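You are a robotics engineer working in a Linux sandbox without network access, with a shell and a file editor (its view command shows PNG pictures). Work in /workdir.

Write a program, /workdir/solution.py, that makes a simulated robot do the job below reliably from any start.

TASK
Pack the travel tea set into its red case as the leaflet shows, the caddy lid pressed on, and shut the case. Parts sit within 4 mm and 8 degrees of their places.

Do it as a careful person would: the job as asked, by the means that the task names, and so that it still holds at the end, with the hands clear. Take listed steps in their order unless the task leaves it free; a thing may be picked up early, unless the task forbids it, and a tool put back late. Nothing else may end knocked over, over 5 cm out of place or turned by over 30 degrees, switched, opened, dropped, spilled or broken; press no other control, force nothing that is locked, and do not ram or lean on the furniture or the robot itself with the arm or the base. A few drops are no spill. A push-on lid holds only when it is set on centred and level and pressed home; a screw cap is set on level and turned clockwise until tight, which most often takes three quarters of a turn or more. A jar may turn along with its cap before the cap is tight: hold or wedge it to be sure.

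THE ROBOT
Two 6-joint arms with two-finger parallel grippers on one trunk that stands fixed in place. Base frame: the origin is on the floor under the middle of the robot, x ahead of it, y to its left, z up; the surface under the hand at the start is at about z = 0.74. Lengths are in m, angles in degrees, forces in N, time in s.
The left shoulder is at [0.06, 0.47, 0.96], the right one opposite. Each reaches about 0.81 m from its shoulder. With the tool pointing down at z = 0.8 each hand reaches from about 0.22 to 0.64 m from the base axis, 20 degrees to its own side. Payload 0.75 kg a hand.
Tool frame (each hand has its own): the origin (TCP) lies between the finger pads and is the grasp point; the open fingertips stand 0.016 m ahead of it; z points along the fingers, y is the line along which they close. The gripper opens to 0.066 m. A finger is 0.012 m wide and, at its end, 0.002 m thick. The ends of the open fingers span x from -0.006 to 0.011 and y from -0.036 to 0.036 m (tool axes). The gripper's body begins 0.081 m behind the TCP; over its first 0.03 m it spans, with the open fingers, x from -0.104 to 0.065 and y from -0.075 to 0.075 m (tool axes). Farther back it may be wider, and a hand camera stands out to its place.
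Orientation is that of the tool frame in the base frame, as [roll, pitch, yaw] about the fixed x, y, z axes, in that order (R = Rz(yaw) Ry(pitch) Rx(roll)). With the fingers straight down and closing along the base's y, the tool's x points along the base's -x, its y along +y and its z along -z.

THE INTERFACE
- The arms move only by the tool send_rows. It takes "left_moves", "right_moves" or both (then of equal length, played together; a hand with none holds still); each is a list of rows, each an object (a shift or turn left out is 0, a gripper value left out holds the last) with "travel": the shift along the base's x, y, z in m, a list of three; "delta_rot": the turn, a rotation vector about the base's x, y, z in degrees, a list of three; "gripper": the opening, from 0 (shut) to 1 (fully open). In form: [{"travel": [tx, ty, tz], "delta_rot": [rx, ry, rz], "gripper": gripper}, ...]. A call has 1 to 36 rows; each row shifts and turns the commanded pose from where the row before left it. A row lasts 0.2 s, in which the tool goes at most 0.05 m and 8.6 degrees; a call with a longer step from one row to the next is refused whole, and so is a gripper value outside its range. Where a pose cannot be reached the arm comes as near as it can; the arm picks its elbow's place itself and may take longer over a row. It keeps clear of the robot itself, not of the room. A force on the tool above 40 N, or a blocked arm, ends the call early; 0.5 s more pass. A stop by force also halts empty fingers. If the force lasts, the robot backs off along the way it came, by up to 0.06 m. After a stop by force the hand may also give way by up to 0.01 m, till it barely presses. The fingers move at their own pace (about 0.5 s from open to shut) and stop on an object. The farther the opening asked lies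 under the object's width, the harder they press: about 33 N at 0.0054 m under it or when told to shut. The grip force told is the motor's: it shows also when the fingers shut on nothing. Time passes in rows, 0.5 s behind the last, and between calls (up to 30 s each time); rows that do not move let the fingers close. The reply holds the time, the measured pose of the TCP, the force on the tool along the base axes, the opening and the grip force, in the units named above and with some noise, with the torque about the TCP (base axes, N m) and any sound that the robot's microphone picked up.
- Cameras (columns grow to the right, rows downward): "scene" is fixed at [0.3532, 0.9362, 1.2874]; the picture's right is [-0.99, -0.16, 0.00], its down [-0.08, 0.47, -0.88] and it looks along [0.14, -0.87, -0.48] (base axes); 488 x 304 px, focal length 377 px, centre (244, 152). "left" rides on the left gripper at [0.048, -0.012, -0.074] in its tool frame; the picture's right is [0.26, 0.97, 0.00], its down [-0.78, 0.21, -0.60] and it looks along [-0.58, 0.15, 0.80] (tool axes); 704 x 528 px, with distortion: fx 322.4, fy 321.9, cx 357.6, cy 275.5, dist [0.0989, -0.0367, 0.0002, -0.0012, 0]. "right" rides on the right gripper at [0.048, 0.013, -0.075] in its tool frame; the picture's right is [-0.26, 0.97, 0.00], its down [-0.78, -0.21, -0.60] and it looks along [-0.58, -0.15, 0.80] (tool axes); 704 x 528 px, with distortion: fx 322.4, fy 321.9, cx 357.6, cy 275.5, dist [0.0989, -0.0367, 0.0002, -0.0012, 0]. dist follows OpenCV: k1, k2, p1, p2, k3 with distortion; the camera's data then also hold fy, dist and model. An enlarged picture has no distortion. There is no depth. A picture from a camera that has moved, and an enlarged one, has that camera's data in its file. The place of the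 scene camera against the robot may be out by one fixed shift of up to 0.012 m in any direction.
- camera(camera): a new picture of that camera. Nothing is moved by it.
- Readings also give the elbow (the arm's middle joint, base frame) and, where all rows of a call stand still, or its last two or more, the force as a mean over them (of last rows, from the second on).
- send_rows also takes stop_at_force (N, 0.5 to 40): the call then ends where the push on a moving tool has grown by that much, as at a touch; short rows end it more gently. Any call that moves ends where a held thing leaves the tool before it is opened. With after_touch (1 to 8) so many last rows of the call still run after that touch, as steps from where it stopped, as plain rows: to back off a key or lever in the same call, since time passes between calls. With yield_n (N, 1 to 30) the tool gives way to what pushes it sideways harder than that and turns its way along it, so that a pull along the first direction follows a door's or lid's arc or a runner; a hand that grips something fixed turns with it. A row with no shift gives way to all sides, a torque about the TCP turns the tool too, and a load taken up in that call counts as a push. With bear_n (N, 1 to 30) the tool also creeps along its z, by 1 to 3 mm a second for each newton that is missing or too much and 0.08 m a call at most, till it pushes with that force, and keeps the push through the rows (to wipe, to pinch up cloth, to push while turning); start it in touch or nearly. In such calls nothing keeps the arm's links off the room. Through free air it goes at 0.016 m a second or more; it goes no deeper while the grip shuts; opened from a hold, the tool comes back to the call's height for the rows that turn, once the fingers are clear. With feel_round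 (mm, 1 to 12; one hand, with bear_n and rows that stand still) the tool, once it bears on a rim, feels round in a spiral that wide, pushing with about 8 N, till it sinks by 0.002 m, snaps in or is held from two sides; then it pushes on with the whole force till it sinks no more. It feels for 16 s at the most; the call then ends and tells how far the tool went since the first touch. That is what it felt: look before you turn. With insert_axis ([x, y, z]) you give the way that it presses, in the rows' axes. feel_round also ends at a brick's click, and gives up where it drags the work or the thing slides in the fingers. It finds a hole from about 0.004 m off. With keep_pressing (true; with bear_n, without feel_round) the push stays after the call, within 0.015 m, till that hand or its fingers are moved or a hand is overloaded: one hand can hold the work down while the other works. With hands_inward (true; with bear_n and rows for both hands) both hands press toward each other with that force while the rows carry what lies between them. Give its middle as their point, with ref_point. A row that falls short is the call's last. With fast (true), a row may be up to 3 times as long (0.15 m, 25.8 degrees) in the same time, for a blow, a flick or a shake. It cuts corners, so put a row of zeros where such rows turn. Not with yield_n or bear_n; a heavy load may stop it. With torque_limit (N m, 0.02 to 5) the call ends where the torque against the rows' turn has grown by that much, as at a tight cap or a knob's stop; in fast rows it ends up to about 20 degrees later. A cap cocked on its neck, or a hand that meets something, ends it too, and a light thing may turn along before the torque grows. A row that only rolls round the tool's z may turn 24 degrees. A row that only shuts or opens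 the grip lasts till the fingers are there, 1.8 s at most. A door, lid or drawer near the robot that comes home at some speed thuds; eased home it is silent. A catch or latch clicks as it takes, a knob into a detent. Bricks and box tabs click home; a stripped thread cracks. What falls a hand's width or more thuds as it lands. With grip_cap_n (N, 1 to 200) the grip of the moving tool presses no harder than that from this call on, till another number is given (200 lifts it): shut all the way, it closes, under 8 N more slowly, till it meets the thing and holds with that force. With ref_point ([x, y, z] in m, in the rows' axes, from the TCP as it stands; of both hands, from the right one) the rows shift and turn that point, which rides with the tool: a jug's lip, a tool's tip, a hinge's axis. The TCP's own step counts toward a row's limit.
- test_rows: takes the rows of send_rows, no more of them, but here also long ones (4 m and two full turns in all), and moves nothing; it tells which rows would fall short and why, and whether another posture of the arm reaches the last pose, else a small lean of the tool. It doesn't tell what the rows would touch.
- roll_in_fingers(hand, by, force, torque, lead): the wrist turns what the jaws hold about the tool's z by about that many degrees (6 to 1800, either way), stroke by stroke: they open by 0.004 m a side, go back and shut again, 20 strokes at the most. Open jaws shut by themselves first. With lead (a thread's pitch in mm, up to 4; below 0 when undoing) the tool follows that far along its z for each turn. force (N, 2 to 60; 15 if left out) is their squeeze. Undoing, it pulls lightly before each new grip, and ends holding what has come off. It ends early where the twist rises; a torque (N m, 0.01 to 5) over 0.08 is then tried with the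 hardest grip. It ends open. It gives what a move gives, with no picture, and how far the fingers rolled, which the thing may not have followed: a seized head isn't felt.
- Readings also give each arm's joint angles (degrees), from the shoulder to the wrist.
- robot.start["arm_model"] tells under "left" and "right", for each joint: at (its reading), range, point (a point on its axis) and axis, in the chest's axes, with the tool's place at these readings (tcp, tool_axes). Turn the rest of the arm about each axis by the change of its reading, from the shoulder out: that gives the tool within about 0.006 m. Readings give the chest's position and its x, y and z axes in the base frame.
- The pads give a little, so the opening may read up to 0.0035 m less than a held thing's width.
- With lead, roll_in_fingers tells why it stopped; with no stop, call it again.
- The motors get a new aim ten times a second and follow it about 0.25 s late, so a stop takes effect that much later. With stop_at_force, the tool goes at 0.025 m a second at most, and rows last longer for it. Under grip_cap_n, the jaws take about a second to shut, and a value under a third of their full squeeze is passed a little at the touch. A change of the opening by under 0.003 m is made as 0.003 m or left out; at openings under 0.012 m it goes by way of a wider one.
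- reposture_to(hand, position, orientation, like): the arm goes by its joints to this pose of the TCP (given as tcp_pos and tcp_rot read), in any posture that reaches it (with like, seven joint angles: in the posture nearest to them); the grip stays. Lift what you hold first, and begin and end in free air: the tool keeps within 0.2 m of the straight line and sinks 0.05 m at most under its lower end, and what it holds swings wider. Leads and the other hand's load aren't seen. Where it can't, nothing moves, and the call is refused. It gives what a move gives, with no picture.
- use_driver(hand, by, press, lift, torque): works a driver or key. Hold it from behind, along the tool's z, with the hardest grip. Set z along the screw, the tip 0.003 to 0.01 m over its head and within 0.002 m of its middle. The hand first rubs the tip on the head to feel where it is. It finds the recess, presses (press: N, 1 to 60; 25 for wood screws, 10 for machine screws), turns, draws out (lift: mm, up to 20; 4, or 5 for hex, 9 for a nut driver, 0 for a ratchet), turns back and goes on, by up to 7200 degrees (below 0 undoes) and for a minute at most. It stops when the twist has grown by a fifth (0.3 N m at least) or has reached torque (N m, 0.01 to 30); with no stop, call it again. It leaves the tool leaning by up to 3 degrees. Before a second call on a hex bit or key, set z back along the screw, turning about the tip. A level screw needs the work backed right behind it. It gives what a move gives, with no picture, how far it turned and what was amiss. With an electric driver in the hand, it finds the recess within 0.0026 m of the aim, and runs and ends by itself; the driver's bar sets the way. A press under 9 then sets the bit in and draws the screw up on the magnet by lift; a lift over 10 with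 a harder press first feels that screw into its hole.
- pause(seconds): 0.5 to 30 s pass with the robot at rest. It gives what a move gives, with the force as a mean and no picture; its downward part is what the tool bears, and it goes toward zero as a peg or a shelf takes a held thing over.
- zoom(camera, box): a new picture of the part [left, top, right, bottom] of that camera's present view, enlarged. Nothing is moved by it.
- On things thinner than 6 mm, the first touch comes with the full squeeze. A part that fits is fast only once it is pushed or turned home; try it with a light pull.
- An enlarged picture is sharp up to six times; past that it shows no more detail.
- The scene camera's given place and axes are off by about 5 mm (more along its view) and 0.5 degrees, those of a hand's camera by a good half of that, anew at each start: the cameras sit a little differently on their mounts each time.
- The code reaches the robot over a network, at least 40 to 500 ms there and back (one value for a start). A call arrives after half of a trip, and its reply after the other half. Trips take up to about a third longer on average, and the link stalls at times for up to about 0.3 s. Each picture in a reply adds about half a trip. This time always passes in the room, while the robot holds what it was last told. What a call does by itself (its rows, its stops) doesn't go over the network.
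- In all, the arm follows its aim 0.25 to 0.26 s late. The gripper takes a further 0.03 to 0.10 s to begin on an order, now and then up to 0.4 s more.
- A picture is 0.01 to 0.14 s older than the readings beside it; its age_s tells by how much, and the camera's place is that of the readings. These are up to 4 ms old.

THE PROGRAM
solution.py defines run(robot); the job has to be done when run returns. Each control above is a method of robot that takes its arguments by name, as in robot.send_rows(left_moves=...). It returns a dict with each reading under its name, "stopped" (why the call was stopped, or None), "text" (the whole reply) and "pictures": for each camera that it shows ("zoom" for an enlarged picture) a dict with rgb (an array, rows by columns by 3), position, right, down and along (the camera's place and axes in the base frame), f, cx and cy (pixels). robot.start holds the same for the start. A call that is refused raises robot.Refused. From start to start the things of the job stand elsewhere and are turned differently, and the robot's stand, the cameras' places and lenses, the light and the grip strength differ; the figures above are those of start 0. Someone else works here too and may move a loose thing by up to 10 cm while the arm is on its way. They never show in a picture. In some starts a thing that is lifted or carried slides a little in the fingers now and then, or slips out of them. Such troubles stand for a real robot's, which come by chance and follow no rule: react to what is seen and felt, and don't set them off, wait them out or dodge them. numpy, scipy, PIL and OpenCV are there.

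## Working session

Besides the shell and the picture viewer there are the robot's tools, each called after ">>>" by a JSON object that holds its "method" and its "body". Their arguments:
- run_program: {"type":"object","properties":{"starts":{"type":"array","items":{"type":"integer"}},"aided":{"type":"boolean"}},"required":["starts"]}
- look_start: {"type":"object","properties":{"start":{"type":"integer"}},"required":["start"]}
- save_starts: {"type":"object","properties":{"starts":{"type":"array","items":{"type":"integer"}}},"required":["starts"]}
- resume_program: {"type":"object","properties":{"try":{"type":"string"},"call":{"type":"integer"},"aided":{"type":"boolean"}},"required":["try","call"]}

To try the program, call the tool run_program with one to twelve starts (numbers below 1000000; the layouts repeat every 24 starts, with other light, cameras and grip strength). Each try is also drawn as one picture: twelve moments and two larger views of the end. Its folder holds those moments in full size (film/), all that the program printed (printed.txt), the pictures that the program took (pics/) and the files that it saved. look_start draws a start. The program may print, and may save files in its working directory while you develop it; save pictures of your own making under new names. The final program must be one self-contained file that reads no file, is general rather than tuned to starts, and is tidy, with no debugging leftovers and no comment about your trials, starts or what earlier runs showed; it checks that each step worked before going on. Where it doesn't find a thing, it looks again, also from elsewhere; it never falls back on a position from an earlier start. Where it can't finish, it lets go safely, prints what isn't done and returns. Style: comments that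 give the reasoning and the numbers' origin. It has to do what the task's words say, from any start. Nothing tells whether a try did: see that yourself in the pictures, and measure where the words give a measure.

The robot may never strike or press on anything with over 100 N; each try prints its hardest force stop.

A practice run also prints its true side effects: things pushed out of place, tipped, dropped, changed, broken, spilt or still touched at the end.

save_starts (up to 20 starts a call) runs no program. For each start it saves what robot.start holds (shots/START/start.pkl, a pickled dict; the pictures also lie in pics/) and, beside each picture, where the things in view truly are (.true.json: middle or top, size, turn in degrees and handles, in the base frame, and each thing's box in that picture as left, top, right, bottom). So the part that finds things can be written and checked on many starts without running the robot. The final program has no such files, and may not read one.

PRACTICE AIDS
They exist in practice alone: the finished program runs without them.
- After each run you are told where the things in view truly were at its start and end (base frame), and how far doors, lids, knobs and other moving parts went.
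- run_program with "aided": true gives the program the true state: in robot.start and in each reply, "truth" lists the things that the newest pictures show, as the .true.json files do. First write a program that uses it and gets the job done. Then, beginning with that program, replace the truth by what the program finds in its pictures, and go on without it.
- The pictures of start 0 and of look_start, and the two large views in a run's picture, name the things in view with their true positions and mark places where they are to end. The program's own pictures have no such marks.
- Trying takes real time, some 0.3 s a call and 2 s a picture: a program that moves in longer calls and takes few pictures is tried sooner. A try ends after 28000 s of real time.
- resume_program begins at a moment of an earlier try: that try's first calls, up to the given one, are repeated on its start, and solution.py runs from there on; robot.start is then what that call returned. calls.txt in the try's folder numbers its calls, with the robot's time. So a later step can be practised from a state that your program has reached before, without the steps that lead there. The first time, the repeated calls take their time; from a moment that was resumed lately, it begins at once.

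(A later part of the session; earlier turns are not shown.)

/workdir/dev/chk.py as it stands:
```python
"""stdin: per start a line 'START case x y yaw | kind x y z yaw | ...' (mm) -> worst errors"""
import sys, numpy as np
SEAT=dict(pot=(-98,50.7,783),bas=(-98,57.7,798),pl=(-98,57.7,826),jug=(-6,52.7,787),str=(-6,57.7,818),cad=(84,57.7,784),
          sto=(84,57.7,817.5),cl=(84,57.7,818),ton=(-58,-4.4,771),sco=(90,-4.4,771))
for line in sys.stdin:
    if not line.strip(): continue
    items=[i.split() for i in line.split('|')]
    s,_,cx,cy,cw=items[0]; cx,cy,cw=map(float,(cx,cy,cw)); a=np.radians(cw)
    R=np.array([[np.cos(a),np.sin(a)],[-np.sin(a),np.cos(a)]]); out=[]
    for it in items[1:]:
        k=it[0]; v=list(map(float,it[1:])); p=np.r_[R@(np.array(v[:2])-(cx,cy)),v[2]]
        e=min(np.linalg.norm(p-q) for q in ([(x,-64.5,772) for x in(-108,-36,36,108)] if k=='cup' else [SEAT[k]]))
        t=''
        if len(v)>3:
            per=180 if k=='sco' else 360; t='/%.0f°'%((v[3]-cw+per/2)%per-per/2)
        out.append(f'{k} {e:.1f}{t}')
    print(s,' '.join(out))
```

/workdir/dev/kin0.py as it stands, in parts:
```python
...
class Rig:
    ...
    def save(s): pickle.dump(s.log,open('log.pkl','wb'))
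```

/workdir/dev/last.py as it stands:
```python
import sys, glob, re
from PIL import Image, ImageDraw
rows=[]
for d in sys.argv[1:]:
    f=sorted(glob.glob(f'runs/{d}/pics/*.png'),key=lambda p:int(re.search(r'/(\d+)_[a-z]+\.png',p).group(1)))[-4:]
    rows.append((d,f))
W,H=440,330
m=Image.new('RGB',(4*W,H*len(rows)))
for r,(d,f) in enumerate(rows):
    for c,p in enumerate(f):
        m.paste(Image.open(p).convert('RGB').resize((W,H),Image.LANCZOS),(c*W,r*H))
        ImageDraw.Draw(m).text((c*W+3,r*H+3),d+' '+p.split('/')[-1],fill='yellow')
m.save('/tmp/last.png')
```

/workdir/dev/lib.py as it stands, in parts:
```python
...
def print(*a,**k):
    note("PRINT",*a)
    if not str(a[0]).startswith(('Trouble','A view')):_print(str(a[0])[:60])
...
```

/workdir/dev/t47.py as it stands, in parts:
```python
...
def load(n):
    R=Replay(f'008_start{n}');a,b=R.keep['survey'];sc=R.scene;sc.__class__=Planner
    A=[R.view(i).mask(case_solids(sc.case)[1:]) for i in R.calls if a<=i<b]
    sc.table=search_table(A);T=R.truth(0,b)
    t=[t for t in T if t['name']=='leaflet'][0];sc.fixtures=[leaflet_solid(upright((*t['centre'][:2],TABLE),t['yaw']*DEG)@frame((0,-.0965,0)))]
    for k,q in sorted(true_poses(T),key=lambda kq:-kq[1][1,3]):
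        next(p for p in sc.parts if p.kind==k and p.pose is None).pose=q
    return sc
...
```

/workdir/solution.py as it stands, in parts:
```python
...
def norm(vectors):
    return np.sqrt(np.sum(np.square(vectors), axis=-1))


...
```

>>> {"method": "run_program", "body": {"starts": [102,103,104,105,106,107,108,109,110,111]}}

```text
start 102: the program ran to its end; ended at 1390 s after 927 calls; force stops 0; side effects: none; picture: runs/041_start102/film.png
truly, at the start (base frame, m): tea case middle [0.463, -0.005, 0.756], turned -88.0 degrees; clay teapot middle [0.321, -0.262, 0.769], turned -26.0 degrees; infuser basket middle [0.587, 0.215, 0.762], turned 69.0 degrees; teapot lid middle [0.4, -0.428, 0.752], turned -125.0 degrees; porcelain jug middle [0.325, 0.301, 0.774], turned -171.0 degrees; brass strainer middle [0.49, -0.259, 0.752], turned -82.0 degrees; small tea caddy middle [0.334, 0.205, 0.77], turned -80.0 degrees; caddy stopper middle [0.347, 0.391, 0.75], turned 150.0 degrees; small tea cup middle [0.473, 0.215, 0.758], turned -114.0 degrees; small tea cup middle [0.447, 0.298, 0.758], turned 59.0 degrees; small tea cup middle [0.53, -0.337, 0.758], turned -167.0 degrees; small tea cup middle [0.307, -0.372, 0.758], turned 149.0 degrees; bamboo tongs middle [0.606, 0.288, 0.748], turned 175.0 degrees; bamboo scoop middle [0.73, -0.309, 0.748], turned 71.0 degrees; caddy lid middle [0.627, -0.241, 0.756], turned 72.0 degrees; tea case lid middle [0.656, 0.003, 0.874], turned to 102.0 degrees (shut 0.0, open 102.0)
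truly, at the end (base frame, m): tea case middle [0.459, -0.009, 0.756], turned -88.0 degrees; clay teapot middle [0.507, 0.091, 0.783], turned -88.0 degrees; infuser basket middle [0.513, 0.092, 0.798], turned 97.0 degrees; teapot lid middle [0.512, 0.092, 0.826], turned 129.0 degrees; porcelain jug middle [0.511, -0.001, 0.787], turned -88.0 degrees; brass strainer middle [0.517, 0.0, 0.818], turned -89.0 degrees; small tea caddy middle [0.52, -0.091, 0.784], turned -146.0 degrees; small tea cup middle [0.394, 0.024, 0.772], turned -138.0 degrees; small tea cup middle [0.391, 0.096, 0.772], turned 34.0 degrees; small tea cup middle [0.396, -0.047, 0.772], turned -130.0 degrees; bamboo tongs middle [0.453, 0.048, 0.771], turned -88.0 degrees; bamboo scoop middle [0.459, -0.1, 0.771], turned 93.0 degrees; caddy lid middle [0.52, -0.091, 0.818], turned 73.0 degrees
truly, parts that move: tea case lid turns from 0 (shut) to 102 (open) degrees: 102 at the start, -0 to 102 on the way, -0 at the end
Trouble: the left arm: stopped in row 8 (left hand): the held thing left the tool; the commanded pose is now the measured one
Trouble: the right arm: stopped in row 10 (right hand): the held thing left the tool; the commanded pose is now the measured one
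The tea set is packed and the case is shut.

start 103: the program ran to its end; ended at 1194 s after 874 calls; force stops 1, the hardest at 40 N; side effects: none; picture: runs/041_start103/film.png
truly, at the start (base frame, m): tea case middle [0.476, -0.021, 0.756], turned -95.0 degrees; clay teapot middle [0.369, -0.31, 0.769], turned 157.0 degrees; infuser basket middle [0.444, 0.328, 0.762], turned 101.0 degrees; teapot lid middle [0.428, -0.547, 0.752], turned 20.0 degrees; porcelain jug middle [0.403, 0.214, 0.774], turned -110.0 degrees; brass strainer middle [0.578, -0.436, 0.752], turned -165.0 degrees; small tea caddy middle [0.305, 0.113, 0.77], turned 75.0 degrees; caddy stopper middle [0.519, 0.387, 0.75], turned 104.0 degrees; small tea cup middle [0.533, 0.198, 0.758], turned -10.0 degrees; small tea cup middle [0.326, 0.443, 0.758], turned 175.0 degrees; small tea cup middle [0.618, -0.234, 0.758], turned 98.0 degrees; small tea cup middle [0.526, -0.279, 0.758], turned 73.0 degrees; bamboo tongs middle [0.626, 0.309, 0.748], turned -139.0 degrees; bamboo scoop middle [0.372, -0.419, 0.748], turned -92.0 degrees; caddy lid middle [0.721, -0.285, 0.756], turned -178.0 degrees; tea case lid middle [0.669, -0.037, 0.874], turned to 102.0 degrees (shut 0.0, open 102.0)
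truly, at the end (base frame, m): tea case middle [0.475, -0.012, 0.756], turned -96.0 degrees; clay teapot middle [0.536, 0.081, 0.783], turned -97.0 degrees; infuser basket middle [0.543, 0.079, 0.798], turned 53.0 degrees; teapot lid middle [0.543, 0.08, 0.826], turned 164.0 degrees; porcelain jug middle [0.529, -0.012, 0.787], turned -96.0 degrees; brass strainer middle [0.534, -0.012, 0.818], turned -158.0 degrees; small tea caddy middle [0.525, -0.102, 0.784], turned 47.0 degrees; small tea cup middle [0.415, 0.031, 0.772], turned -38.0 degrees; small tea cup middle [0.421, 0.102, 0.772], turned 140.0 degrees; small tea cup middle [0.401, -0.113, 0.772], turned 93.0 degrees; bamboo tongs middle [0.478, 0.046, 0.771], turned -96.0 degrees; bamboo scoop middle [0.463, -0.101, 0.771], turned -96.0 degrees; caddy lid middle [0.525, -0.102, 0.818], turned 171.0 degrees
truly, parts that move: tea case lid turns from 0 (shut) to 102 (open) degrees: 102 at the start, -0 to 102 on the way, -0 at the end
The tea set is packed and the case is shut.

start 104: the program ran to its end; ended at 1148 s after 860 calls; force stops 0; side effects: none; picture: runs/041_start104/film.png
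truly, at the start (base frame, m): tea case middle [0.448, -0.129, 0.756], turned -74.0 degrees; clay teapot middle [0.372, -0.426, 0.769], turned 101.0 degrees; infuser basket middle [0.583, 0.288, 0.762], turned -93.0 degrees; teapot lid middle [0.526, -0.374, 0.752], turned 102.0 degrees; porcelain jug middle [0.4, 0.344, 0.774], turned -114.0 degrees; small tea caddy middle [0.352, 0.136, 0.77], turned 108.0 degrees; caddy stopper middle [0.369, 0.247, 0.75], turned 78.0 degrees; small tea cup middle [0.446, 0.147, 0.758], turned 155.0 degrees; small tea cup middle [0.607, 0.385, 0.758], turned 22.0 degrees; small tea cup middle [0.529, -0.51, 0.758], turned 19.0 degrees; small tea cup middle [0.526, -0.592, 0.758], turned -4.0 degrees; bamboo tongs middle [0.595, 0.151, 0.748], turned 72.0 degrees; bamboo scoop middle [0.752, -0.302, 0.748], turned 80.0 degrees; caddy lid middle [0.345, -0.519, 0.756], turned -165.0 degrees; tea case lid middle [0.634, -0.076, 0.874], turned to 102.0 degrees (shut 0.0, open 102.0)
truly, at the end (base frame, m): tea case middle [0.441, -0.132, 0.756], turned -75.0 degrees; clay teapot middle [0.466, -0.024, 0.783], turned -75.0 degrees; infuser basket middle [0.472, -0.022, 0.798], turned -127.0 degrees; teapot lid middle [0.471, -0.022, 0.826], turned 125.0 degrees; porcelain jug middle [0.491, -0.112, 0.787], turned -75.0 degrees; brass strainer middle [0.496, -0.111, 0.818], turned 96.0 degrees; small tea caddy middle [0.52, -0.198, 0.784], turned 110.0 degrees; small tea cup middle [0.371, -0.113, 0.772], turned 85.0 degrees; small tea cup middle [0.352, -0.045, 0.772], turned -31.0 degrees; small tea cup middle [0.387, -0.183, 0.772], turned 63.0 degrees; small tea cup middle [0.405, -0.253, 0.772], turned 51.0 degrees; bamboo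 tongs middle [0.424, -0.077, 0.771], turned -75.0 degrees; bamboo scoop middle [0.463, -0.22, 0.771], turned 105.0 degrees; caddy lid middle [0.52, -0.198, 0.818], turned 160.0 degrees; tea case lid middle [0.439, -0.132, 0.829], turned to -0.0 degrees (shut 0.0, open 102.0)
truly, parts that move: tea case lid turns from 0 (shut) to 102 (open) degrees: 102 at the start, -0 to 102 on the way, -0 at the end
The tea set is packed and the case is shut.

start 105: the program ran to its end; ended at 1372 s after 837 calls; force stops 0; side effects: none; picture: runs/041_start105/film.png
truly, at the start (base frame, m): tea case middle [0.428, -0.062, 0.756], turned -88.0 degrees; clay teapot middle [0.314, -0.326, 0.769], turned -32.0 degrees; infuser basket middle [0.535, 0.142, 0.762], turned -2.0 degrees; teapot lid middle [0.346, -0.591, 0.752], turned -105.0 degrees; porcelain jug middle [0.298, 0.36, 0.774], turned -100.0 degrees; brass strainer middle [0.408, -0.297, 0.752], turned -7.0 degrees; small tea caddy middle [0.384, 0.251, 0.77], turned 32.0 degrees; caddy stopper middle [0.302, 0.241, 0.75], turned -9.0 degrees; small tea cup middle [0.422, 0.164, 0.758], turned 3.0 degrees; small tea cup middle [0.478, 0.386, 0.758], turned 0.0 degrees; small tea cup middle [0.575, -0.306, 0.758], turned 99.0 degrees; small tea cup middle [0.306, -0.454, 0.758], turned -121.0 degrees; bamboo tongs middle [0.579, 0.291, 0.748], turned 77.0 degrees; bamboo scoop middle [0.428, -0.402, 0.748], turned 71.0 degrees; caddy lid middle [0.512, -0.43, 0.756], turned 108.0 degrees; tea case lid middle [0.622, -0.056, 0.874], turned to 102.0 degrees (shut 0.0, open 102.0)
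truly, at the end (base frame, m): tea case middle [0.424, -0.062, 0.756], turned -89.0 degrees; clay teapot middle [0.473, 0.037, 0.783], turned -90.0 degrees; infuser basket middle [0.481, 0.037, 0.798], turned 49.0 degrees; teapot lid middle [0.482, 0.037, 0.826], turned 38.0 degrees; porcelain jug middle [0.477, -0.056, 0.787], turned -89.0 degrees; brass strainer middle [0.483, -0.056, 0.818], turned -20.0 degrees; small tea caddy middle [0.485, -0.145, 0.784], turned 15.0 degrees; small tea cup middle [0.359, -0.027, 0.772], turned -12.0 degrees; small tea cup middle [0.357, 0.044, 0.772], turned -50.0 degrees; small tea cup middle [0.362, -0.1, 0.772], turned 132.0 degrees; bamboo tongs middle [0.42, -0.005, 0.771], turned -89.0 degrees; bamboo scoop middle [0.424, -0.153, 0.771], turned 91.0 degrees; caddy lid middle [0.485, -0.145, 0.818], turned 137.0 degrees; tea case lid middle [0.422, -0.062, 0.829], turned to -0.0 degrees (shut 0.0, open 102.0)
truly, parts that move: tea case lid turns from 0 (shut) to 102 (open) degrees: 102 at the start, 0 to 102 on the way, -0 at the end
The tea set is packed and the case is shut.

start 106: the program ran to its end; ended at 1254 s after 874 calls; force stops 0; side effects: none; picture: runs/041_start106/film.png
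truly, at the start (base frame, m): tea case middle [0.46, -0.11, 0.756], turned -90.0 degrees; clay teapot middle [0.334, -0.614, 0.769], turned 100.0 degrees; infuser basket middle [0.476, 0.128, 0.762], turned -157.0 degrees; teapot lid middle [0.342, -0.36, 0.752], turned 107.0 degrees; porcelain jug middle [0.359, 0.3, 0.774], turned 6.0 degrees; brass strainer middle [0.674, -0.421, 0.752], turned -5.0 degrees; small tea caddy middle [0.383, 0.114, 0.77], turned -179.0 degrees; caddy stopper middle [0.42, 0.21, 0.75], turned 178.0 degrees; small tea cup middle [0.62, 0.103, 0.758], turned -116.0 degrees; small tea cup middle [0.492, 0.304, 0.758], turned -101.0 degrees; small tea cup middle [0.471, -0.346, 0.758], turned -72.0 degrees; small tea cup middle [0.361, -0.497, 0.758], turned -67.0 degrees; bamboo tongs middle [0.635, 0.297, 0.748], turned 117.0 degrees; bamboo scoop middle [0.449, -0.522, 0.748], turned -50.0 degrees; caddy lid middle [0.562, -0.463, 0.756], turned 53.0 degrees; tea case lid middle [0.653, -0.11, 0.874], turned to 102.0 degrees (shut 0.0, open 102.0)
truly, at the end (base frame, m): tea case middle [0.458, -0.111, 0.756], turned -90.0 degrees; clay teapot middle [0.509, -0.013, 0.783], turned -89.0 degrees; infuser basket middle [0.517, -0.013, 0.798], turned -133.0 degrees; teapot lid middle [0.517, -0.013, 0.826], turned 51.0 degrees; porcelain jug middle [0.512, -0.103, 0.787], turned -89.0 degrees; brass strainer middle [0.518, -0.103, 0.818], turned 32.0 degrees; small tea caddy middle [0.518, -0.194, 0.784], turned -175.0 degrees; small tea cup middle [0.393, -0.074, 0.772], turned -148.0 degrees; small tea cup middle [0.393, -0.003, 0.772], turned -135.0 degrees; small tea cup middle [0.395, -0.147, 0.772], turned -50.0 degrees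; bamboo tongs middle [0.455, -0.053, 0.771], turned -90.0 degrees; bamboo scoop middle [0.457, -0.201, 0.771], turned 90.0 degrees; caddy lid middle [0.518, -0.194, 0.818], turned 84.0 degrees; tea case lid middle [0.456, -0.111, 0.829], turned to -0.0 degrees (shut 0.0, open 102.0)
truly, parts that move: tea case lid turns from 0 (shut) to 102 (open) degrees: 102 at the start, -0 to 102 on the way, -0 at the end
Trouble: the jug is not where it was
The tea set is packed and the case is shut.

start 107: the program ran to its end; ended at 1288 s after 985 calls; force stops 0; side effects: none; picture: runs/041_start107/film.png
truly, at the start (base frame, m): tea case middle [0.388, -0.052, 0.756], turned -89.0 degrees; clay teapot middle [0.376, -0.281, 0.769], turned -57.0 degrees; infuser basket middle [0.435, 0.394, 0.762], turned -95.0 degrees; teapot lid middle [0.673, -0.367, 0.752], turned -179.0 degrees; porcelain jug middle [0.32, 0.269, 0.774], turned -89.0 degrees; brass strainer middle [0.391, -0.445, 0.752], turned 7.0 degrees; small tea caddy middle [0.543, 0.313, 0.77], turned -87.0 degrees; caddy stopper middle [0.425, 0.269, 0.75], turned -141.0 degrees; small tea cup middle [0.469, 0.169, 0.758], turned 78.0 degrees; small tea cup middle [0.336, 0.166, 0.758], turned -37.0 degrees; small tea cup middle [0.281, -0.413, 0.758], turned 62.0 degrees; small tea cup middle [0.469, -0.259, 0.758], turned 4.0 degrees; bamboo tongs middle [0.587, 0.14, 0.748], turned 153.0 degrees; bamboo scoop middle [0.546, -0.35, 0.748], turned 34.0 degrees; caddy lid middle [0.337, -0.53, 0.756], turned 90.0 degrees; tea case lid middle [0.581, -0.049, 0.874], turned to 102.0 degrees (shut 0.0, open 102.0)
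truly, at the end (base frame, m): tea case middle [0.396, -0.059, 0.756], turned -88.0 degrees; clay teapot middle [0.443, 0.041, 0.783], turned -88.0 degrees; infuser basket middle [0.45, 0.042, 0.798], turned -136.0 degrees; teapot lid middle [0.45, 0.042, 0.826], turned -140.0 degrees; porcelain jug middle [0.449, -0.052, 0.787], turned -88.0 degrees; brass strainer middle [0.454, -0.052, 0.818], turned 45.0 degrees; small tea caddy middle [0.457, -0.141, 0.784], turned -127.0 degrees; small tea cup middle [0.327, 0.047, 0.772], turned 60.0 degrees; small tea cup middle [0.331, -0.026, 0.772], turned -46.0 degrees; small tea cup middle [0.336, -0.169, 0.772], turned 94.0 degrees; small tea cup middle [0.332, -0.099, 0.772], turned 4.0 degrees; bamboo tongs middle [0.389, -0.002, 0.771], turned -88.0 degrees; bamboo scoop middle [0.394, -0.151, 0.771], turned 92.0 degrees; caddy lid middle [0.457, -0.141, 0.818], turned 151.0 degrees; tea case lid middle [0.393, -0.059, 0.829], turned to -0.0 degrees (shut 0.0, open 102.0)
truly, parts that move: tea case lid turns from 0 (shut) to 102 (open) degrees: 102 at the start, -0 to 102 on the way, -0 at the end
Trouble: the scoop does not go into its seat
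The tea set is packed and the case is shut.

start 108: the program ran to its end; ended at 1285 s after 796 calls; force stops 0; side effects: none; picture: runs/041_start108/film.png
truly, at the start (base frame, m): tea case middle [0.383, -0.067, 0.756], turned -90.0 degrees; clay teapot middle [0.318, -0.365, 0.769], turned 175.0 degrees; infuser basket middle [0.522, 0.446, 0.762], turned 148.0 degrees; teapot lid middle [0.305, -0.275, 0.752], turned -19.0 degrees; porcelain jug middle [0.298, 0.368, 0.774], turned 131.0 degrees; small tea caddy middle [0.479, 0.173, 0.77], turned 114.0 degrees; caddy stopper middle [0.443, 0.327, 0.75], turned -149.0 degrees; small tea cup middle [0.296, 0.161, 0.758], turned 17.0 degrees; small tea cup middle [0.334, 0.241, 0.758], turned -112.0 degrees; small tea cup middle [0.5, -0.505, 0.758], turned -28.0 degrees; bamboo tongs middle [0.6, 0.211, 0.748], turned 93.0 degrees; bamboo scoop middle [0.362, -0.48, 0.748], turned 54.0 degrees; caddy lid middle [0.326, -0.575, 0.756], turned 35.0 degrees; tea case lid middle [0.576, -0.068, 0.874], turned to 102.0 degrees (shut 0.0, open 102.0)
truly, at the end (base frame, m): tea case middle [0.376, -0.063, 0.756], turned -92.0 degrees; clay teapot middle [0.431, 0.033, 0.783], turned -90.0 degrees; infuser basket middle [0.438, 0.034, 0.798], turned 101.0 degrees; teapot lid middle [0.438, 0.033, 0.826], turned 55.0 degrees; porcelain jug middle [0.428, -0.059, 0.787], turned -92.0 degrees; brass strainer middle [0.434, -0.059, 0.818], turned 79.0 degrees; small tea caddy middle [0.43, -0.149, 0.784], turned 38.0 degrees; small tea cup middle [0.313, -0.024, 0.772], turned 8.0 degrees; small tea cup middle [0.315, 0.048, 0.772], turned -135.0 degrees; small tea cup middle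 [0.307, -0.169, 0.772], turned 30.0 degrees; bamboo tongs middle [0.375, -0.005, 0.771], turned -92.0 degrees; bamboo scoop middle [0.37, -0.154, 0.771], turned 88.0 degrees; caddy lid middle [0.43, -0.149, 0.818], turned 102.0 degrees; tea case lid middle [0.374, -0.063, 0.829], turned to -0.0 degrees (shut 0.0, open 102.0)
truly, parts that move: tea case lid turns from 0 (shut) to 102 (open) degrees: 102 at the start, -0 to 102 on the way, -0 at the end
The tea set is packed and the case is shut.

start 109: the program ran to its end; ended at 1370 s after 822 calls; force stops 0; side effects: none; picture: runs/041_start109/film.png
truly, at the start (base frame, m): tea case middle [0.389, -0.061, 0.756], turned -94.0 degrees; clay teapot middle [0.326, -0.353, 0.769], turned 148.0 degrees; infuser basket middle [0.506, 0.214, 0.762], turned 77.0 degrees; teapot lid middle [0.45, -0.302, 0.752], turned -77.0 degrees; porcelain jug middle [0.297, 0.258, 0.774], turned -143.0 degrees; small tea caddy middle [0.535, 0.312, 0.77], turned -85.0 degrees; caddy stopper middle [0.407, 0.426, 0.75], turned -147.0 degrees; small tea cup middle [0.404, 0.219, 0.758], turned 63.0 degrees; small tea cup middle [0.291, 0.166, 0.758], turned 174.0 degrees; small tea cup middle [0.516, -0.402, 0.758], turned -163.0 degrees; small tea cup middle [0.397, -0.454, 0.758], turned 176.0 degrees; bamboo tongs middle [0.597, 0.258, 0.748], turned 89.0 degrees; caddy lid middle [0.305, -0.471, 0.756], turned 179.0 degrees; tea case lid middle [0.582, -0.075, 0.874], turned to 102.0 degrees (shut 0.0, open 102.0)
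truly, at the end (base frame, m): tea case middle [0.377, -0.01, 0.756], turned -79.0 degrees; clay teapot middle [0.409, 0.096, 0.783], turned -78.0 degrees; infuser basket middle [0.417, 0.098, 0.798], turned 53.0 degrees; teapot lid middle [0.416, 0.099, 0.826], turned 13.0 degrees; porcelain jug middle [0.428, 0.006, 0.787], turned -80.0 degrees; brass strainer middle [0.432, 0.007, 0.818], turned -127.0 degrees; small tea caddy middle [0.449, -0.081, 0.784], turned -86.0 degrees; small tea cup middle [0.308, 0.014, 0.772], turned 47.0 degrees; small tea cup middle [0.294, 0.085, 0.772], turned 163.0 degrees; small tea cup middle [0.321, -0.056, 0.772], turned -117.0 degrees; small tea cup middle [0.333, -0.128, 0.772], turned -132.0 degrees; bamboo tongs middle [0.361, 0.047, 0.771], turned -79.0 degrees; bamboo scoop middle [0.392, -0.1, 0.771], turned -79.0 degrees; caddy lid middle [0.449, -0.081, 0.818], turned -118.0 degrees; leaflet middle [0.742, 0.381, 0.873], turned -85.0 degrees
truly, parts that move: tea case lid turns from 0 (shut) to 102 (open) degrees: 102 at the start, -0 to 102 on the way, -0 at the end
The tea set is packed and the case is shut.

start 110: the program ran to its end; ended at 1724 s after 1225 calls; force stops 0; side effects: none; picture: runs/041_start110/film.png
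truly, at the start (base frame, m): tea case middle [0.632, -0.089, 0.756], turned 179.0 degrees; clay teapot middle [0.335, -0.151, 0.769], turned 45.0 degrees; infuser basket middle [0.481, 0.126, 0.762], turned -59.0 degrees; teapot lid middle [0.293, -0.55, 0.752], turned 13.0 degrees; porcelain jug middle [0.319, 0.338, 0.774], turned -168.0 degrees; brass strainer middle [0.618, -0.384, 0.752], turned -70.0 degrees; small tea caddy middle [0.364, 0.064, 0.77], turned -131.0 degrees; caddy stopper middle [0.43, 0.445, 0.75], turned 7.0 degrees; small tea cup middle [0.284, 0.166, 0.758], turned 139.0 degrees; small tea cup middle [0.314, -0.026, 0.758], turned -86.0 degrees; small tea cup middle [0.445, -0.293, 0.758], turned -58.0 degrees; small tea cup middle [0.334, -0.463, 0.758], turned -151.0 degrees; bamboo tongs middle [0.556, 0.267, 0.748], turned -109.0 degrees; bamboo scoop middle [0.382, -0.563, 0.748], turned -101.0 degrees; caddy lid middle [0.426, -0.377, 0.756], turned 120.0 degrees; tea case lid middle [0.627, -0.283, 0.874], turned to 102.0 degrees (shut 0.0, open 102.0)
truly, at the end (base frame, m): tea case middle [0.427, -0.056, 0.756], turned -105.0 degrees; clay teapot middle [0.503, 0.025, 0.783], turned -104.0 degrees; infuser basket middle [0.509, 0.025, 0.798], turned -22.0 degrees; teapot lid middle [0.509, 0.025, 0.826], turned 151.0 degrees; porcelain jug middle [0.48, -0.063, 0.787], turned -106.0 degrees; brass strainer middle [0.485, -0.064, 0.818], turned -22.0 degrees; small tea caddy middle [0.462, -0.152, 0.784], turned -172.0 degrees; small tea cup middle [0.377, -0.004, 0.772], turned 130.0 degrees; small tea cup middle [0.394, 0.066, 0.772], turned -75.0 degrees; small tea cup middle [0.355, -0.074, 0.772], turned 46.0 degrees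; bamboo tongs middle [0.44, 0.001, 0.771], turned -105.0 degrees; bamboo scoop middle [0.399, -0.142, 0.771], turned 75.0 degrees; caddy lid middle [0.462, -0.152, 0.818], turned 146.0 degrees; tea case lid middle [0.425, -0.055, 0.829], turned to -0.0 degrees (shut 0.0, open 102.0)
truly, parts that move: tea case lid turns from 0 (shut) to 102 (open) degrees: 102 at the start, -0 to 102 on the way, -0 at the end
The tea set is packed and the case is shut.

start 111: the program ran to its end; ended at 1432 s after 867 calls; force stops 0; side effects: none; picture: runs/041_start111/film.png
truly, at the start (base frame, m): tea case middle [0.504, -0.048, 0.756], turned 94.0 degrees; clay teapot middle [0.29, -0.391, 0.769], turned -92.0 degrees; infuser basket middle [0.576, 0.382, 0.762], turned -84.0 degrees; porcelain jug middle [0.322, 0.373, 0.774], turned 149.0 degrees; brass strainer middle [0.587, -0.282, 0.752], turned 61.0 degrees; small tea caddy middle [0.412, 0.337, 0.77], turned 10.0 degrees; caddy stopper middle [0.484, 0.298, 0.75], turned 158.0 degrees; small tea cup middle [0.355, 0.219, 0.758], turned 151.0 degrees; small tea cup middle [0.501, 0.408, 0.758], turned 80.0 degrees; small tea cup middle [0.563, -0.391, 0.758], turned -30.0 degrees; small tea cup middle [0.376, -0.536, 0.758], turned 155.0 degrees; bamboo tongs middle [0.604, 0.201, 0.748], turned 102.0 degrees; bamboo scoop middle [0.475, -0.479, 0.748], turned 82.0 degrees; caddy lid middle [0.275, -0.54, 0.756], turned 54.0 degrees; tea case lid middle [0.311, -0.063, 0.874], turned to 102.0 degrees (shut 0.0, open 102.0); leaflet middle [0.739, 0.335, 0.873], turned -90.0 degrees
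truly, at the end (base frame, m): tea case middle [0.385, -0.045, 0.756], turned -101.0 degrees; clay teapot middle [0.454, 0.042, 0.783], turned -100.0 degrees; infuser basket middle [0.462, 0.041, 0.798], turned -126.0 degrees; teapot lid middle [0.462, 0.041, 0.826], turned 133.0 degrees; porcelain jug middle [0.439, -0.048, 0.787], turned -103.0 degrees; brass strainer middle [0.445, -0.049, 0.818], turned 9.0 degrees; small tea caddy middle [0.426, -0.138, 0.784], turned 79.0 degrees; small tea cup middle [0.329, 0.003, 0.772], turned 128.0 degrees; small tea cup middle [0.342, 0.075, 0.772], turned 29.0 degrees; small tea cup middle [0.315, -0.068, 0.772], turned 22.0 degrees; bamboo tongs middle [0.392, 0.012, 0.771], turned -101.0 degrees; bamboo scoop middle [0.365, -0.133, 0.771], turned 78.0 degrees; caddy lid middle [0.426, -0.138, 0.818], turned -17.0 degrees; tea case lid middle [0.383, -0.044, 0.829], turned to -0.0 degrees (shut 0.0, open 102.0)
truly, parts that move: tea case lid turns from 0 (shut) to 102 (open) degrees: 102 at the start, -0 to 102 on the way, -0 at the end
The tea set is packed and the case is shut.
```

```bash
cd /workdir && python3 dev/chk.py <<'EOF'
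102 case 459 -9 -88|pot 507 91 783 -88|bas 513 92 798|pl 512 92 826|jug 511 -1 787 -88|str 517 0 818|cad 520 -91 784|cup 394 24 772|cup 391 96 772|cup 396 -47 772|ton 453 48 771 -88|sco 459 -100 771 93|cl 520 -91 818
103 case 475 -12 -96|pot 536 81 783 -97|bas 543 79 798|pl 543 80 826|jug 529 -12 787 -96|str 534 -12 818|cad 525 -102 784|cup 415 31 772|cup 421 102 772|cup 401 -113 772|ton 478 46 771 -96|sco 463 -101 771 -96|cl 525 -102 818
104 case 441 -132 -75|pot 466 -24 783 -75|bas 472 -22 798|pl 471 -22 826|jug 491 -112 787 -75|str 496 -111 818|cad 520 -198 784|cup 371 -113 772|cup 352 -45 772|cup 387 -183 772|cup 405 -253 772|ton 424 -77 771 -75|sco 463 -220 771 105|cl 520 -198 818
105 case 424 -62 -89|pot 473 37 783 -90|bas 481 37 798|pl 482 37 826|jug 477 -56 787 -89|str 483 -56 818|cad 485 -145 784|cup 359 -27 772|cup 357 44 772|cup 362 -100 772|ton 420 -5 771 -89|sco 424 -153 771 91|cl 485 -145 818
106 case 458 -111 -90|pot 509 -13 783 -89|bas 517 -13 798|pl 517 -13 826|jug 512 -103 787 -89|str 518 -103 818|cad 518 -194 784|cup 393 -74 772|cup 393 -3 772|cup 395 -147 772|ton 455 -53 771 -90|sco 457 -201 771 90|cl 518 -194 818
107 case 396 -59 -88|pot 443 41 783 -88|bas 450 42 798|pl 450 42 826|jug 449 -52 787 -88|str 454 -52 818|cad 457 -141 784|cup 327 47 772|cup 331 -26 772|cup 336 -169 772|cup 332 -99 772|ton 389 -2 771 -88|sco 394 -151 771 92|cl 457 -141 818
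108 case 376 -63 -92|pot 431 33 783 -90|bas 438 34 798|pl 438 33 826|jug 428 -59 787 -92|str 434 -59 818|cad 430 -149 784|cup 313 -24 772|cup 315 48 772|cup 307 -169 772|ton 375 -5 771 -92|sco 370 -154 771 88|cl 430 -149 818
109 case 377 -10 -79|pot 409 96 783 -78|bas 417 98 798|pl 416 99 826|jug 428 6 787 -80|str 432 7 818|cad 449 -81 784|cup 308 14 772|cup 294 85 772|cup 321 -56 772|cup 333 -128 772|ton 361 47 771 -79|sco 392 -100 771 -79|cl 449 -81 818
110 case 427 -56 -105|pot 503 25 783 -104|bas 509 25 798|pl 509 25 826|jug 480 -63 787 -106|str 485 -64 818|cad 462 -152 784|cup 377 -4 772|cup 394 66 772|cup 355 -74 772|ton 440 1 771 -105|sco 399 -142 771 75|cl 462 -152 818
111 case 385 -45 -101|pot 454 42 783 -100|bas 462 41 798|pl 462 41 826|jug 439 -48 787 -103|str 445 -49 818|cad 426 -138 784|cup 329 3 772|cup 342 75 772|cup 315 -68 772|ton 392 12 771 -101|sco 365 -133 771 78|cl 426 -138 818
EOF
python3 dev/last.py 041_start102 041_start103 041_start105 041_start106 && cp /tmp/last.png /tmp/lastA.png; python3 dev/last.py 041_start108 041_start110 041_start111
```

```text
102 pot 0.8/0° bas 1.1 pl 1.6 jug 0.5/0° str 1.1 cad 0.4 cup 1.0 cup 0.7 cup 0.3 ton 0.9/0° sco 1.5/1° cl 0.4
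103 pot 0.9/-1° bas 0.6 pl 0.7 jug 1.1/0° str 1.0 cad 1.5 cup 0.6 cup 1.2 cup 1.5 ton 1.3/0° sco 1.8/0° cl 1.5
104 pot 1.4/0° bas 0.7 pl 0.5 jug 0.9/0° str 0.9 cad 1.5 cup 1.9 cup 1.4 cup 1.1 cup 1.7 ton 2.3/0° sco 3.0/0° cl 1.5
105 pot 0.1/-1° bas 1.0 pl 2.0 jug 1.0/0° str 1.7 cad 1.8 cup 0.2 cup 1.1 cup 2.1 ton 1.7/0° sco 3.0/0° cl 1.8
106 pot 0.3/1° bas 1.3 pl 1.3 jug 2.4/1° str 3.0 cad 2.5 cup 1.1 cup 0.5 cup 1.5 ton 1.4/0° sco 3.4/0° cl 2.5
107 pot 0.4/0° bas 1.1 pl 1.1 jug 1.0/0° str 1.1 cad 0.4 cup 0.8 cup 1.0 cup 0.7 cup 1.9 ton 1.0/0° sco 2.0/0° cl 0.4
108 pot 0.9/2° bas 1.4 pl 0.9 jug 0.9/0° str 0.1 cad 0.7 cup 0.8 cup 0.9 cup 0.8 ton 1.4/0° sco 2.0/0° cl 0.7
109 pot 0.9/1° bas 2.2 pl 2.1 jug 0.4/-1° str 0.5 cad 0.8 cup 1.5 cup 1.6 cup 1.7 cup 1.3 ton 1.1/0° sco 2.3/0° cl 0.8
110 pot 1.7/1° bas 1.6 pl 1.6 jug 1.0/-1° str 1.3 cad 1.0 cup 3.0 cup 1.7 cup 0.4 ton 2.2/0° sco 0.5/0° cl 1.0
111 pot 0.7/1° bas 1.8 pl 1.8 jug 1.6/-2° str 2.5 cad 0.6 cup 0.6 cup 1.7 cup 0.2 ton 0.8/0° sco 1.6/-1° cl 0.6
```

View /tmp/lastA.png

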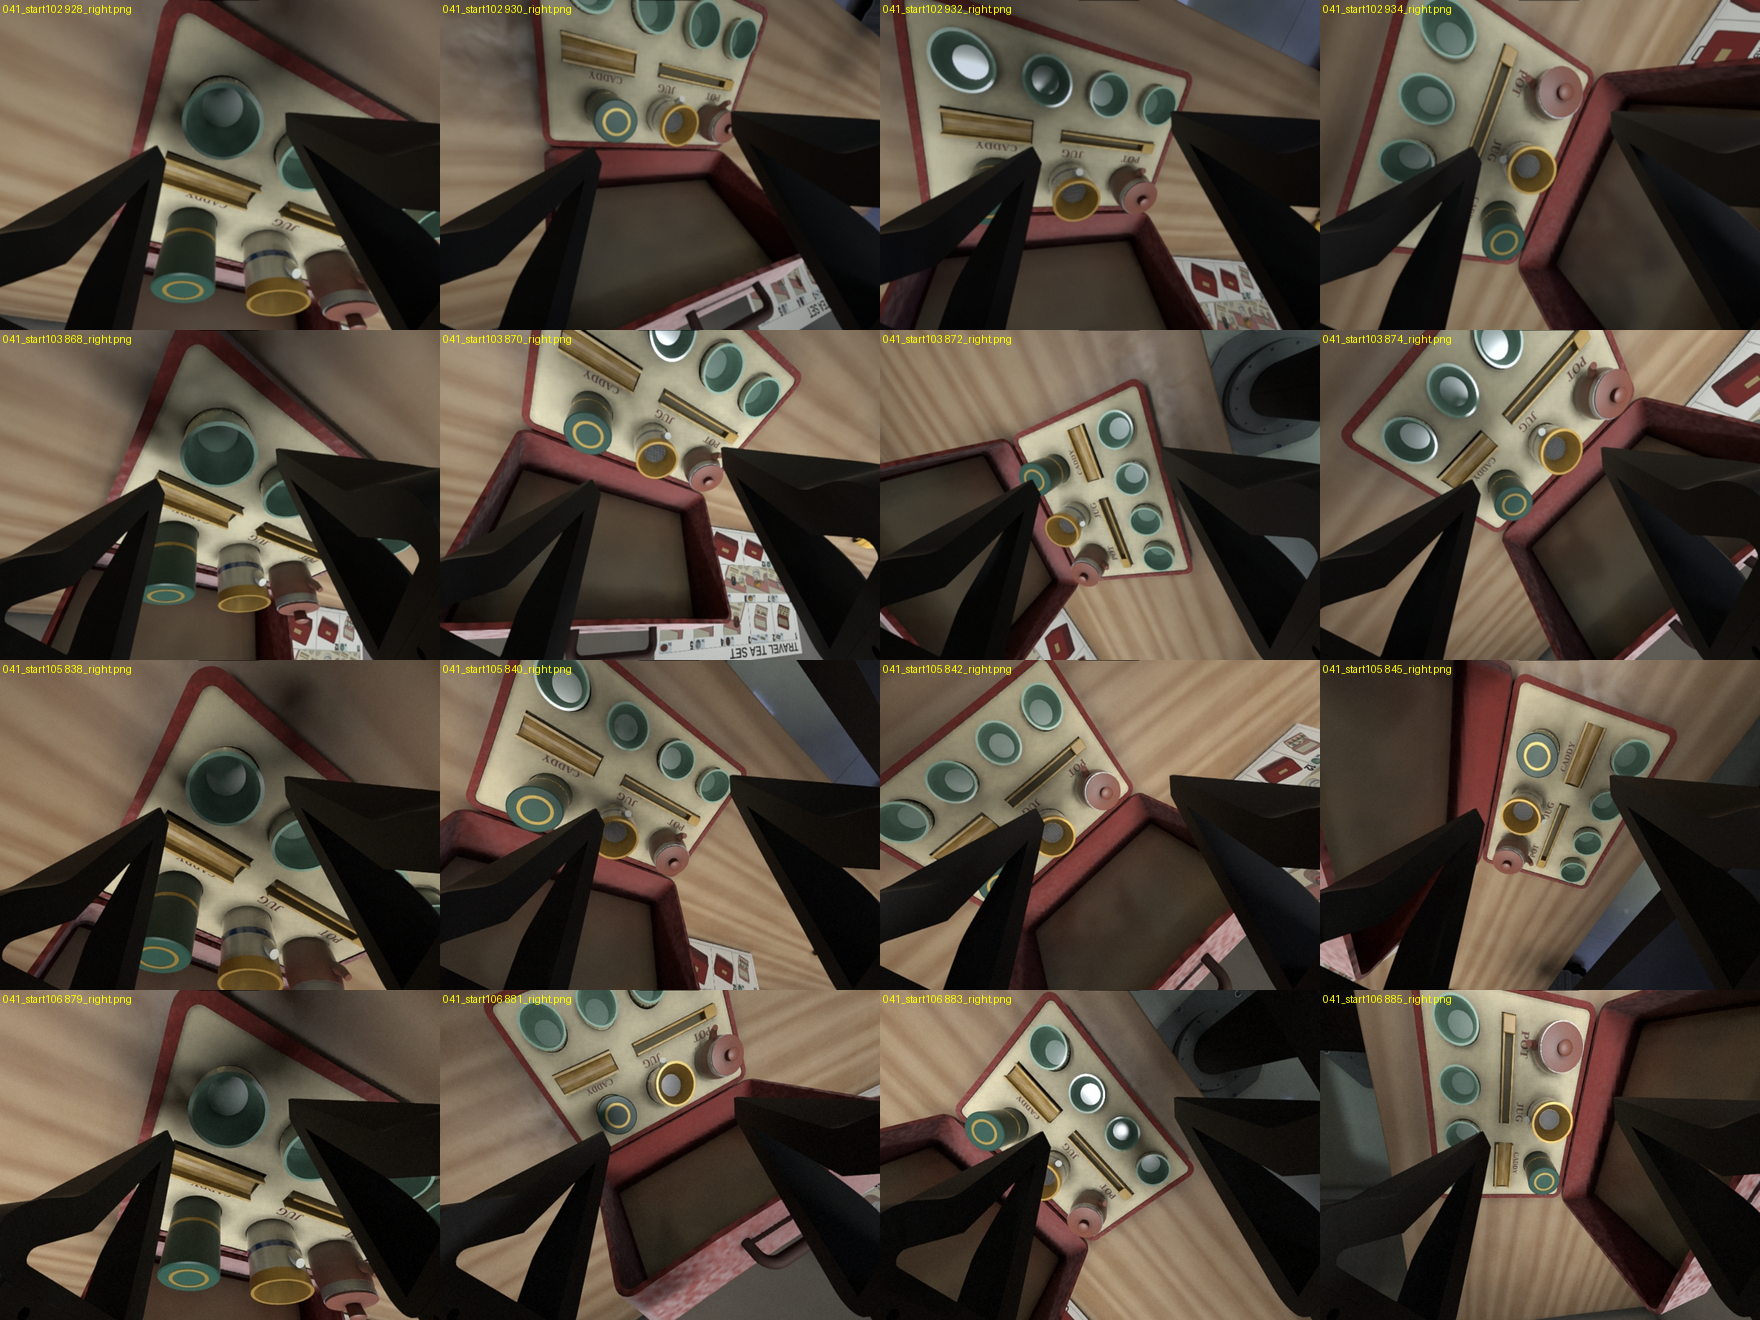

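View /tmp/last.png

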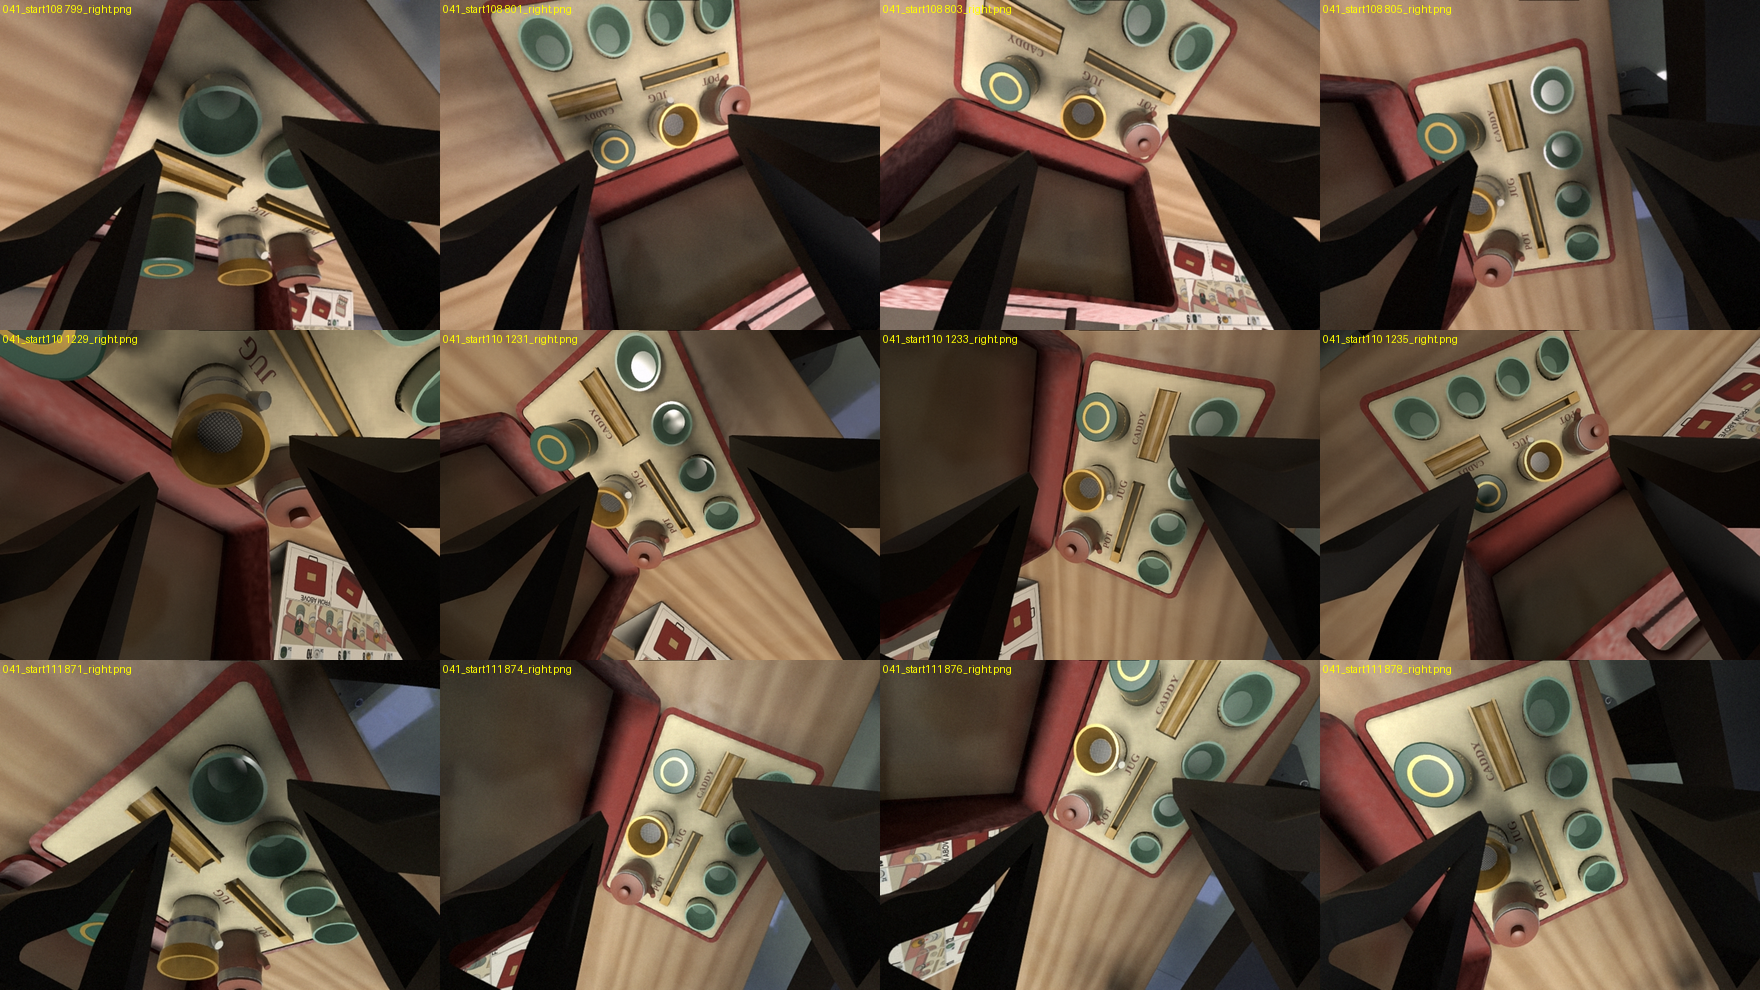

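```bash
cd /workdir && md5sum solution.py && cat runs/041_start102/pics/928_right.json | head -c 700; echo; cat > dev/stop.py <<'EOF'
"""args: RUN:x:y (caddy's end place, mm). Shows the last picture of the second-last visit to the caddy (the stopper's)."""
import sys, glob, re, json, numpy as np
from PIL import Image, ImageDraw
out=[]
for a in sys.argv[1:]:
    d,x,y=a.split(':'); top=np.array([float(x),float(y),820])/1000
    f=sorted([p for p in glob.glob(f'runs/{d}/pics/*.png') if 'scene' not in p and 'zoom' not in p],key=lambda p:int(re.search(r'/(\d+)_[a-z]+\.png',p).group(1)))
    groups=[]; prev=False
    for p in f:
        j=json.load(open(p[:-3]+'json')); v=top-np.array(j['position']); r=np.linalg.norm(v)
        near=r<0.17 and v@np.array(j['along'])/r>0.9
        if near:
            if not prev: groups.append([])
            groups[-1].append(p)
        prev=near
    print(d,[(g[0].split('/')[-1][:-4],len(g)) for g in groups][-6:])
    out.append((d,groups))
W,H=352,264
m=Image.new('RGB',(4*W,H*((len(out)+3)//4)))
for i,(d,groups) in enumerate(out):
    g=[g for g in groups if 'left' in g[-1]] or groups
    p=g[-1][-1]
    m.paste(Image.open(p).convert('RGB').resize((W,H),Image.LANCZOS),(i%4*W,i//4*H))
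    ImageDraw.Draw(m).text((i%4*W+3,i//4*H+3),d+' '+p.split('/')[-1],fill='yellow')
m.save('/tmp/stop.png')
EOF
python3 dev/stop.py 040_start100:483:-154 040_start101:443:-68 041_start102:520:-91 041_start103:525:-102 041_start104:520:-198 041_start105:485:-145 041_start106:518:-194 041_start107:457:-141 041_start108:430:-149 041_start109:449:-81 041_start110:462:-152 041_start111:426:-138
```

```text
e4512df06aa41703f7c401708a4a1c77  solution.py
{"position": [0.3555, -0.1526, 0.9105], "right": [-0.5657, 0.8245, 0.0147], "down": [0.6587, 0.4412, 0.6094], "along": [0.4959, 0.3544, -0.7927], "f": 322.4, "cx": 357.6, "cy": 275.5, "fy": 321.9, "dist": [0.0989, -0.0367, 0.0002, -0.0012, 0], "model": "radial", "age_s": 0.092}
040_start100 [('669_right', 2), ('737_right', 3), ('795_right', 3)]
040_start101 [('296_right', 1), ('467_left', 1), ('495_left', 1), ('552_left', 2), ('595_left', 3), ('658_right', 3)]
041_start102 [('624_right', 2), ('667_left', 4), ('744_right', 3)]
041_start103 [('561_right', 2), ('600_left', 3), ('679_right', 3)]
041_start104 [('266_right', 1), ('545_right', 2), ('616_right', 3), ('675_right', 3)]
041_start105 [('203_right', 1), ('515_right', 2), ('584_right', 3), ('643_right', 3)]
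041_start106 [('244_right', 1), ('248_right', 1), ('558_right', 2), ('633_right', 3), ('691_right', 3)]
041_start107 [('662_right', 2), ('703_left', 5), ('806_right', 3)]
041_start108 [('222_right', 1), ('505_right', 2), ('542_left', 3), ('609_right', 3)]
041_start109 [('163_right', 1), ('278_right', 1), ('283_right', 1), ('535_left', 2), ('574_left', 3), ('631_right', 3)]
041_start110 [('706_right', 2), ('743_left', 3), ('811_right', 3)]
041_start111 [('156_right', 1), ('285_right', 1), ('563_left', 3), ('644_left', 2), ('683_right', 3)]
```

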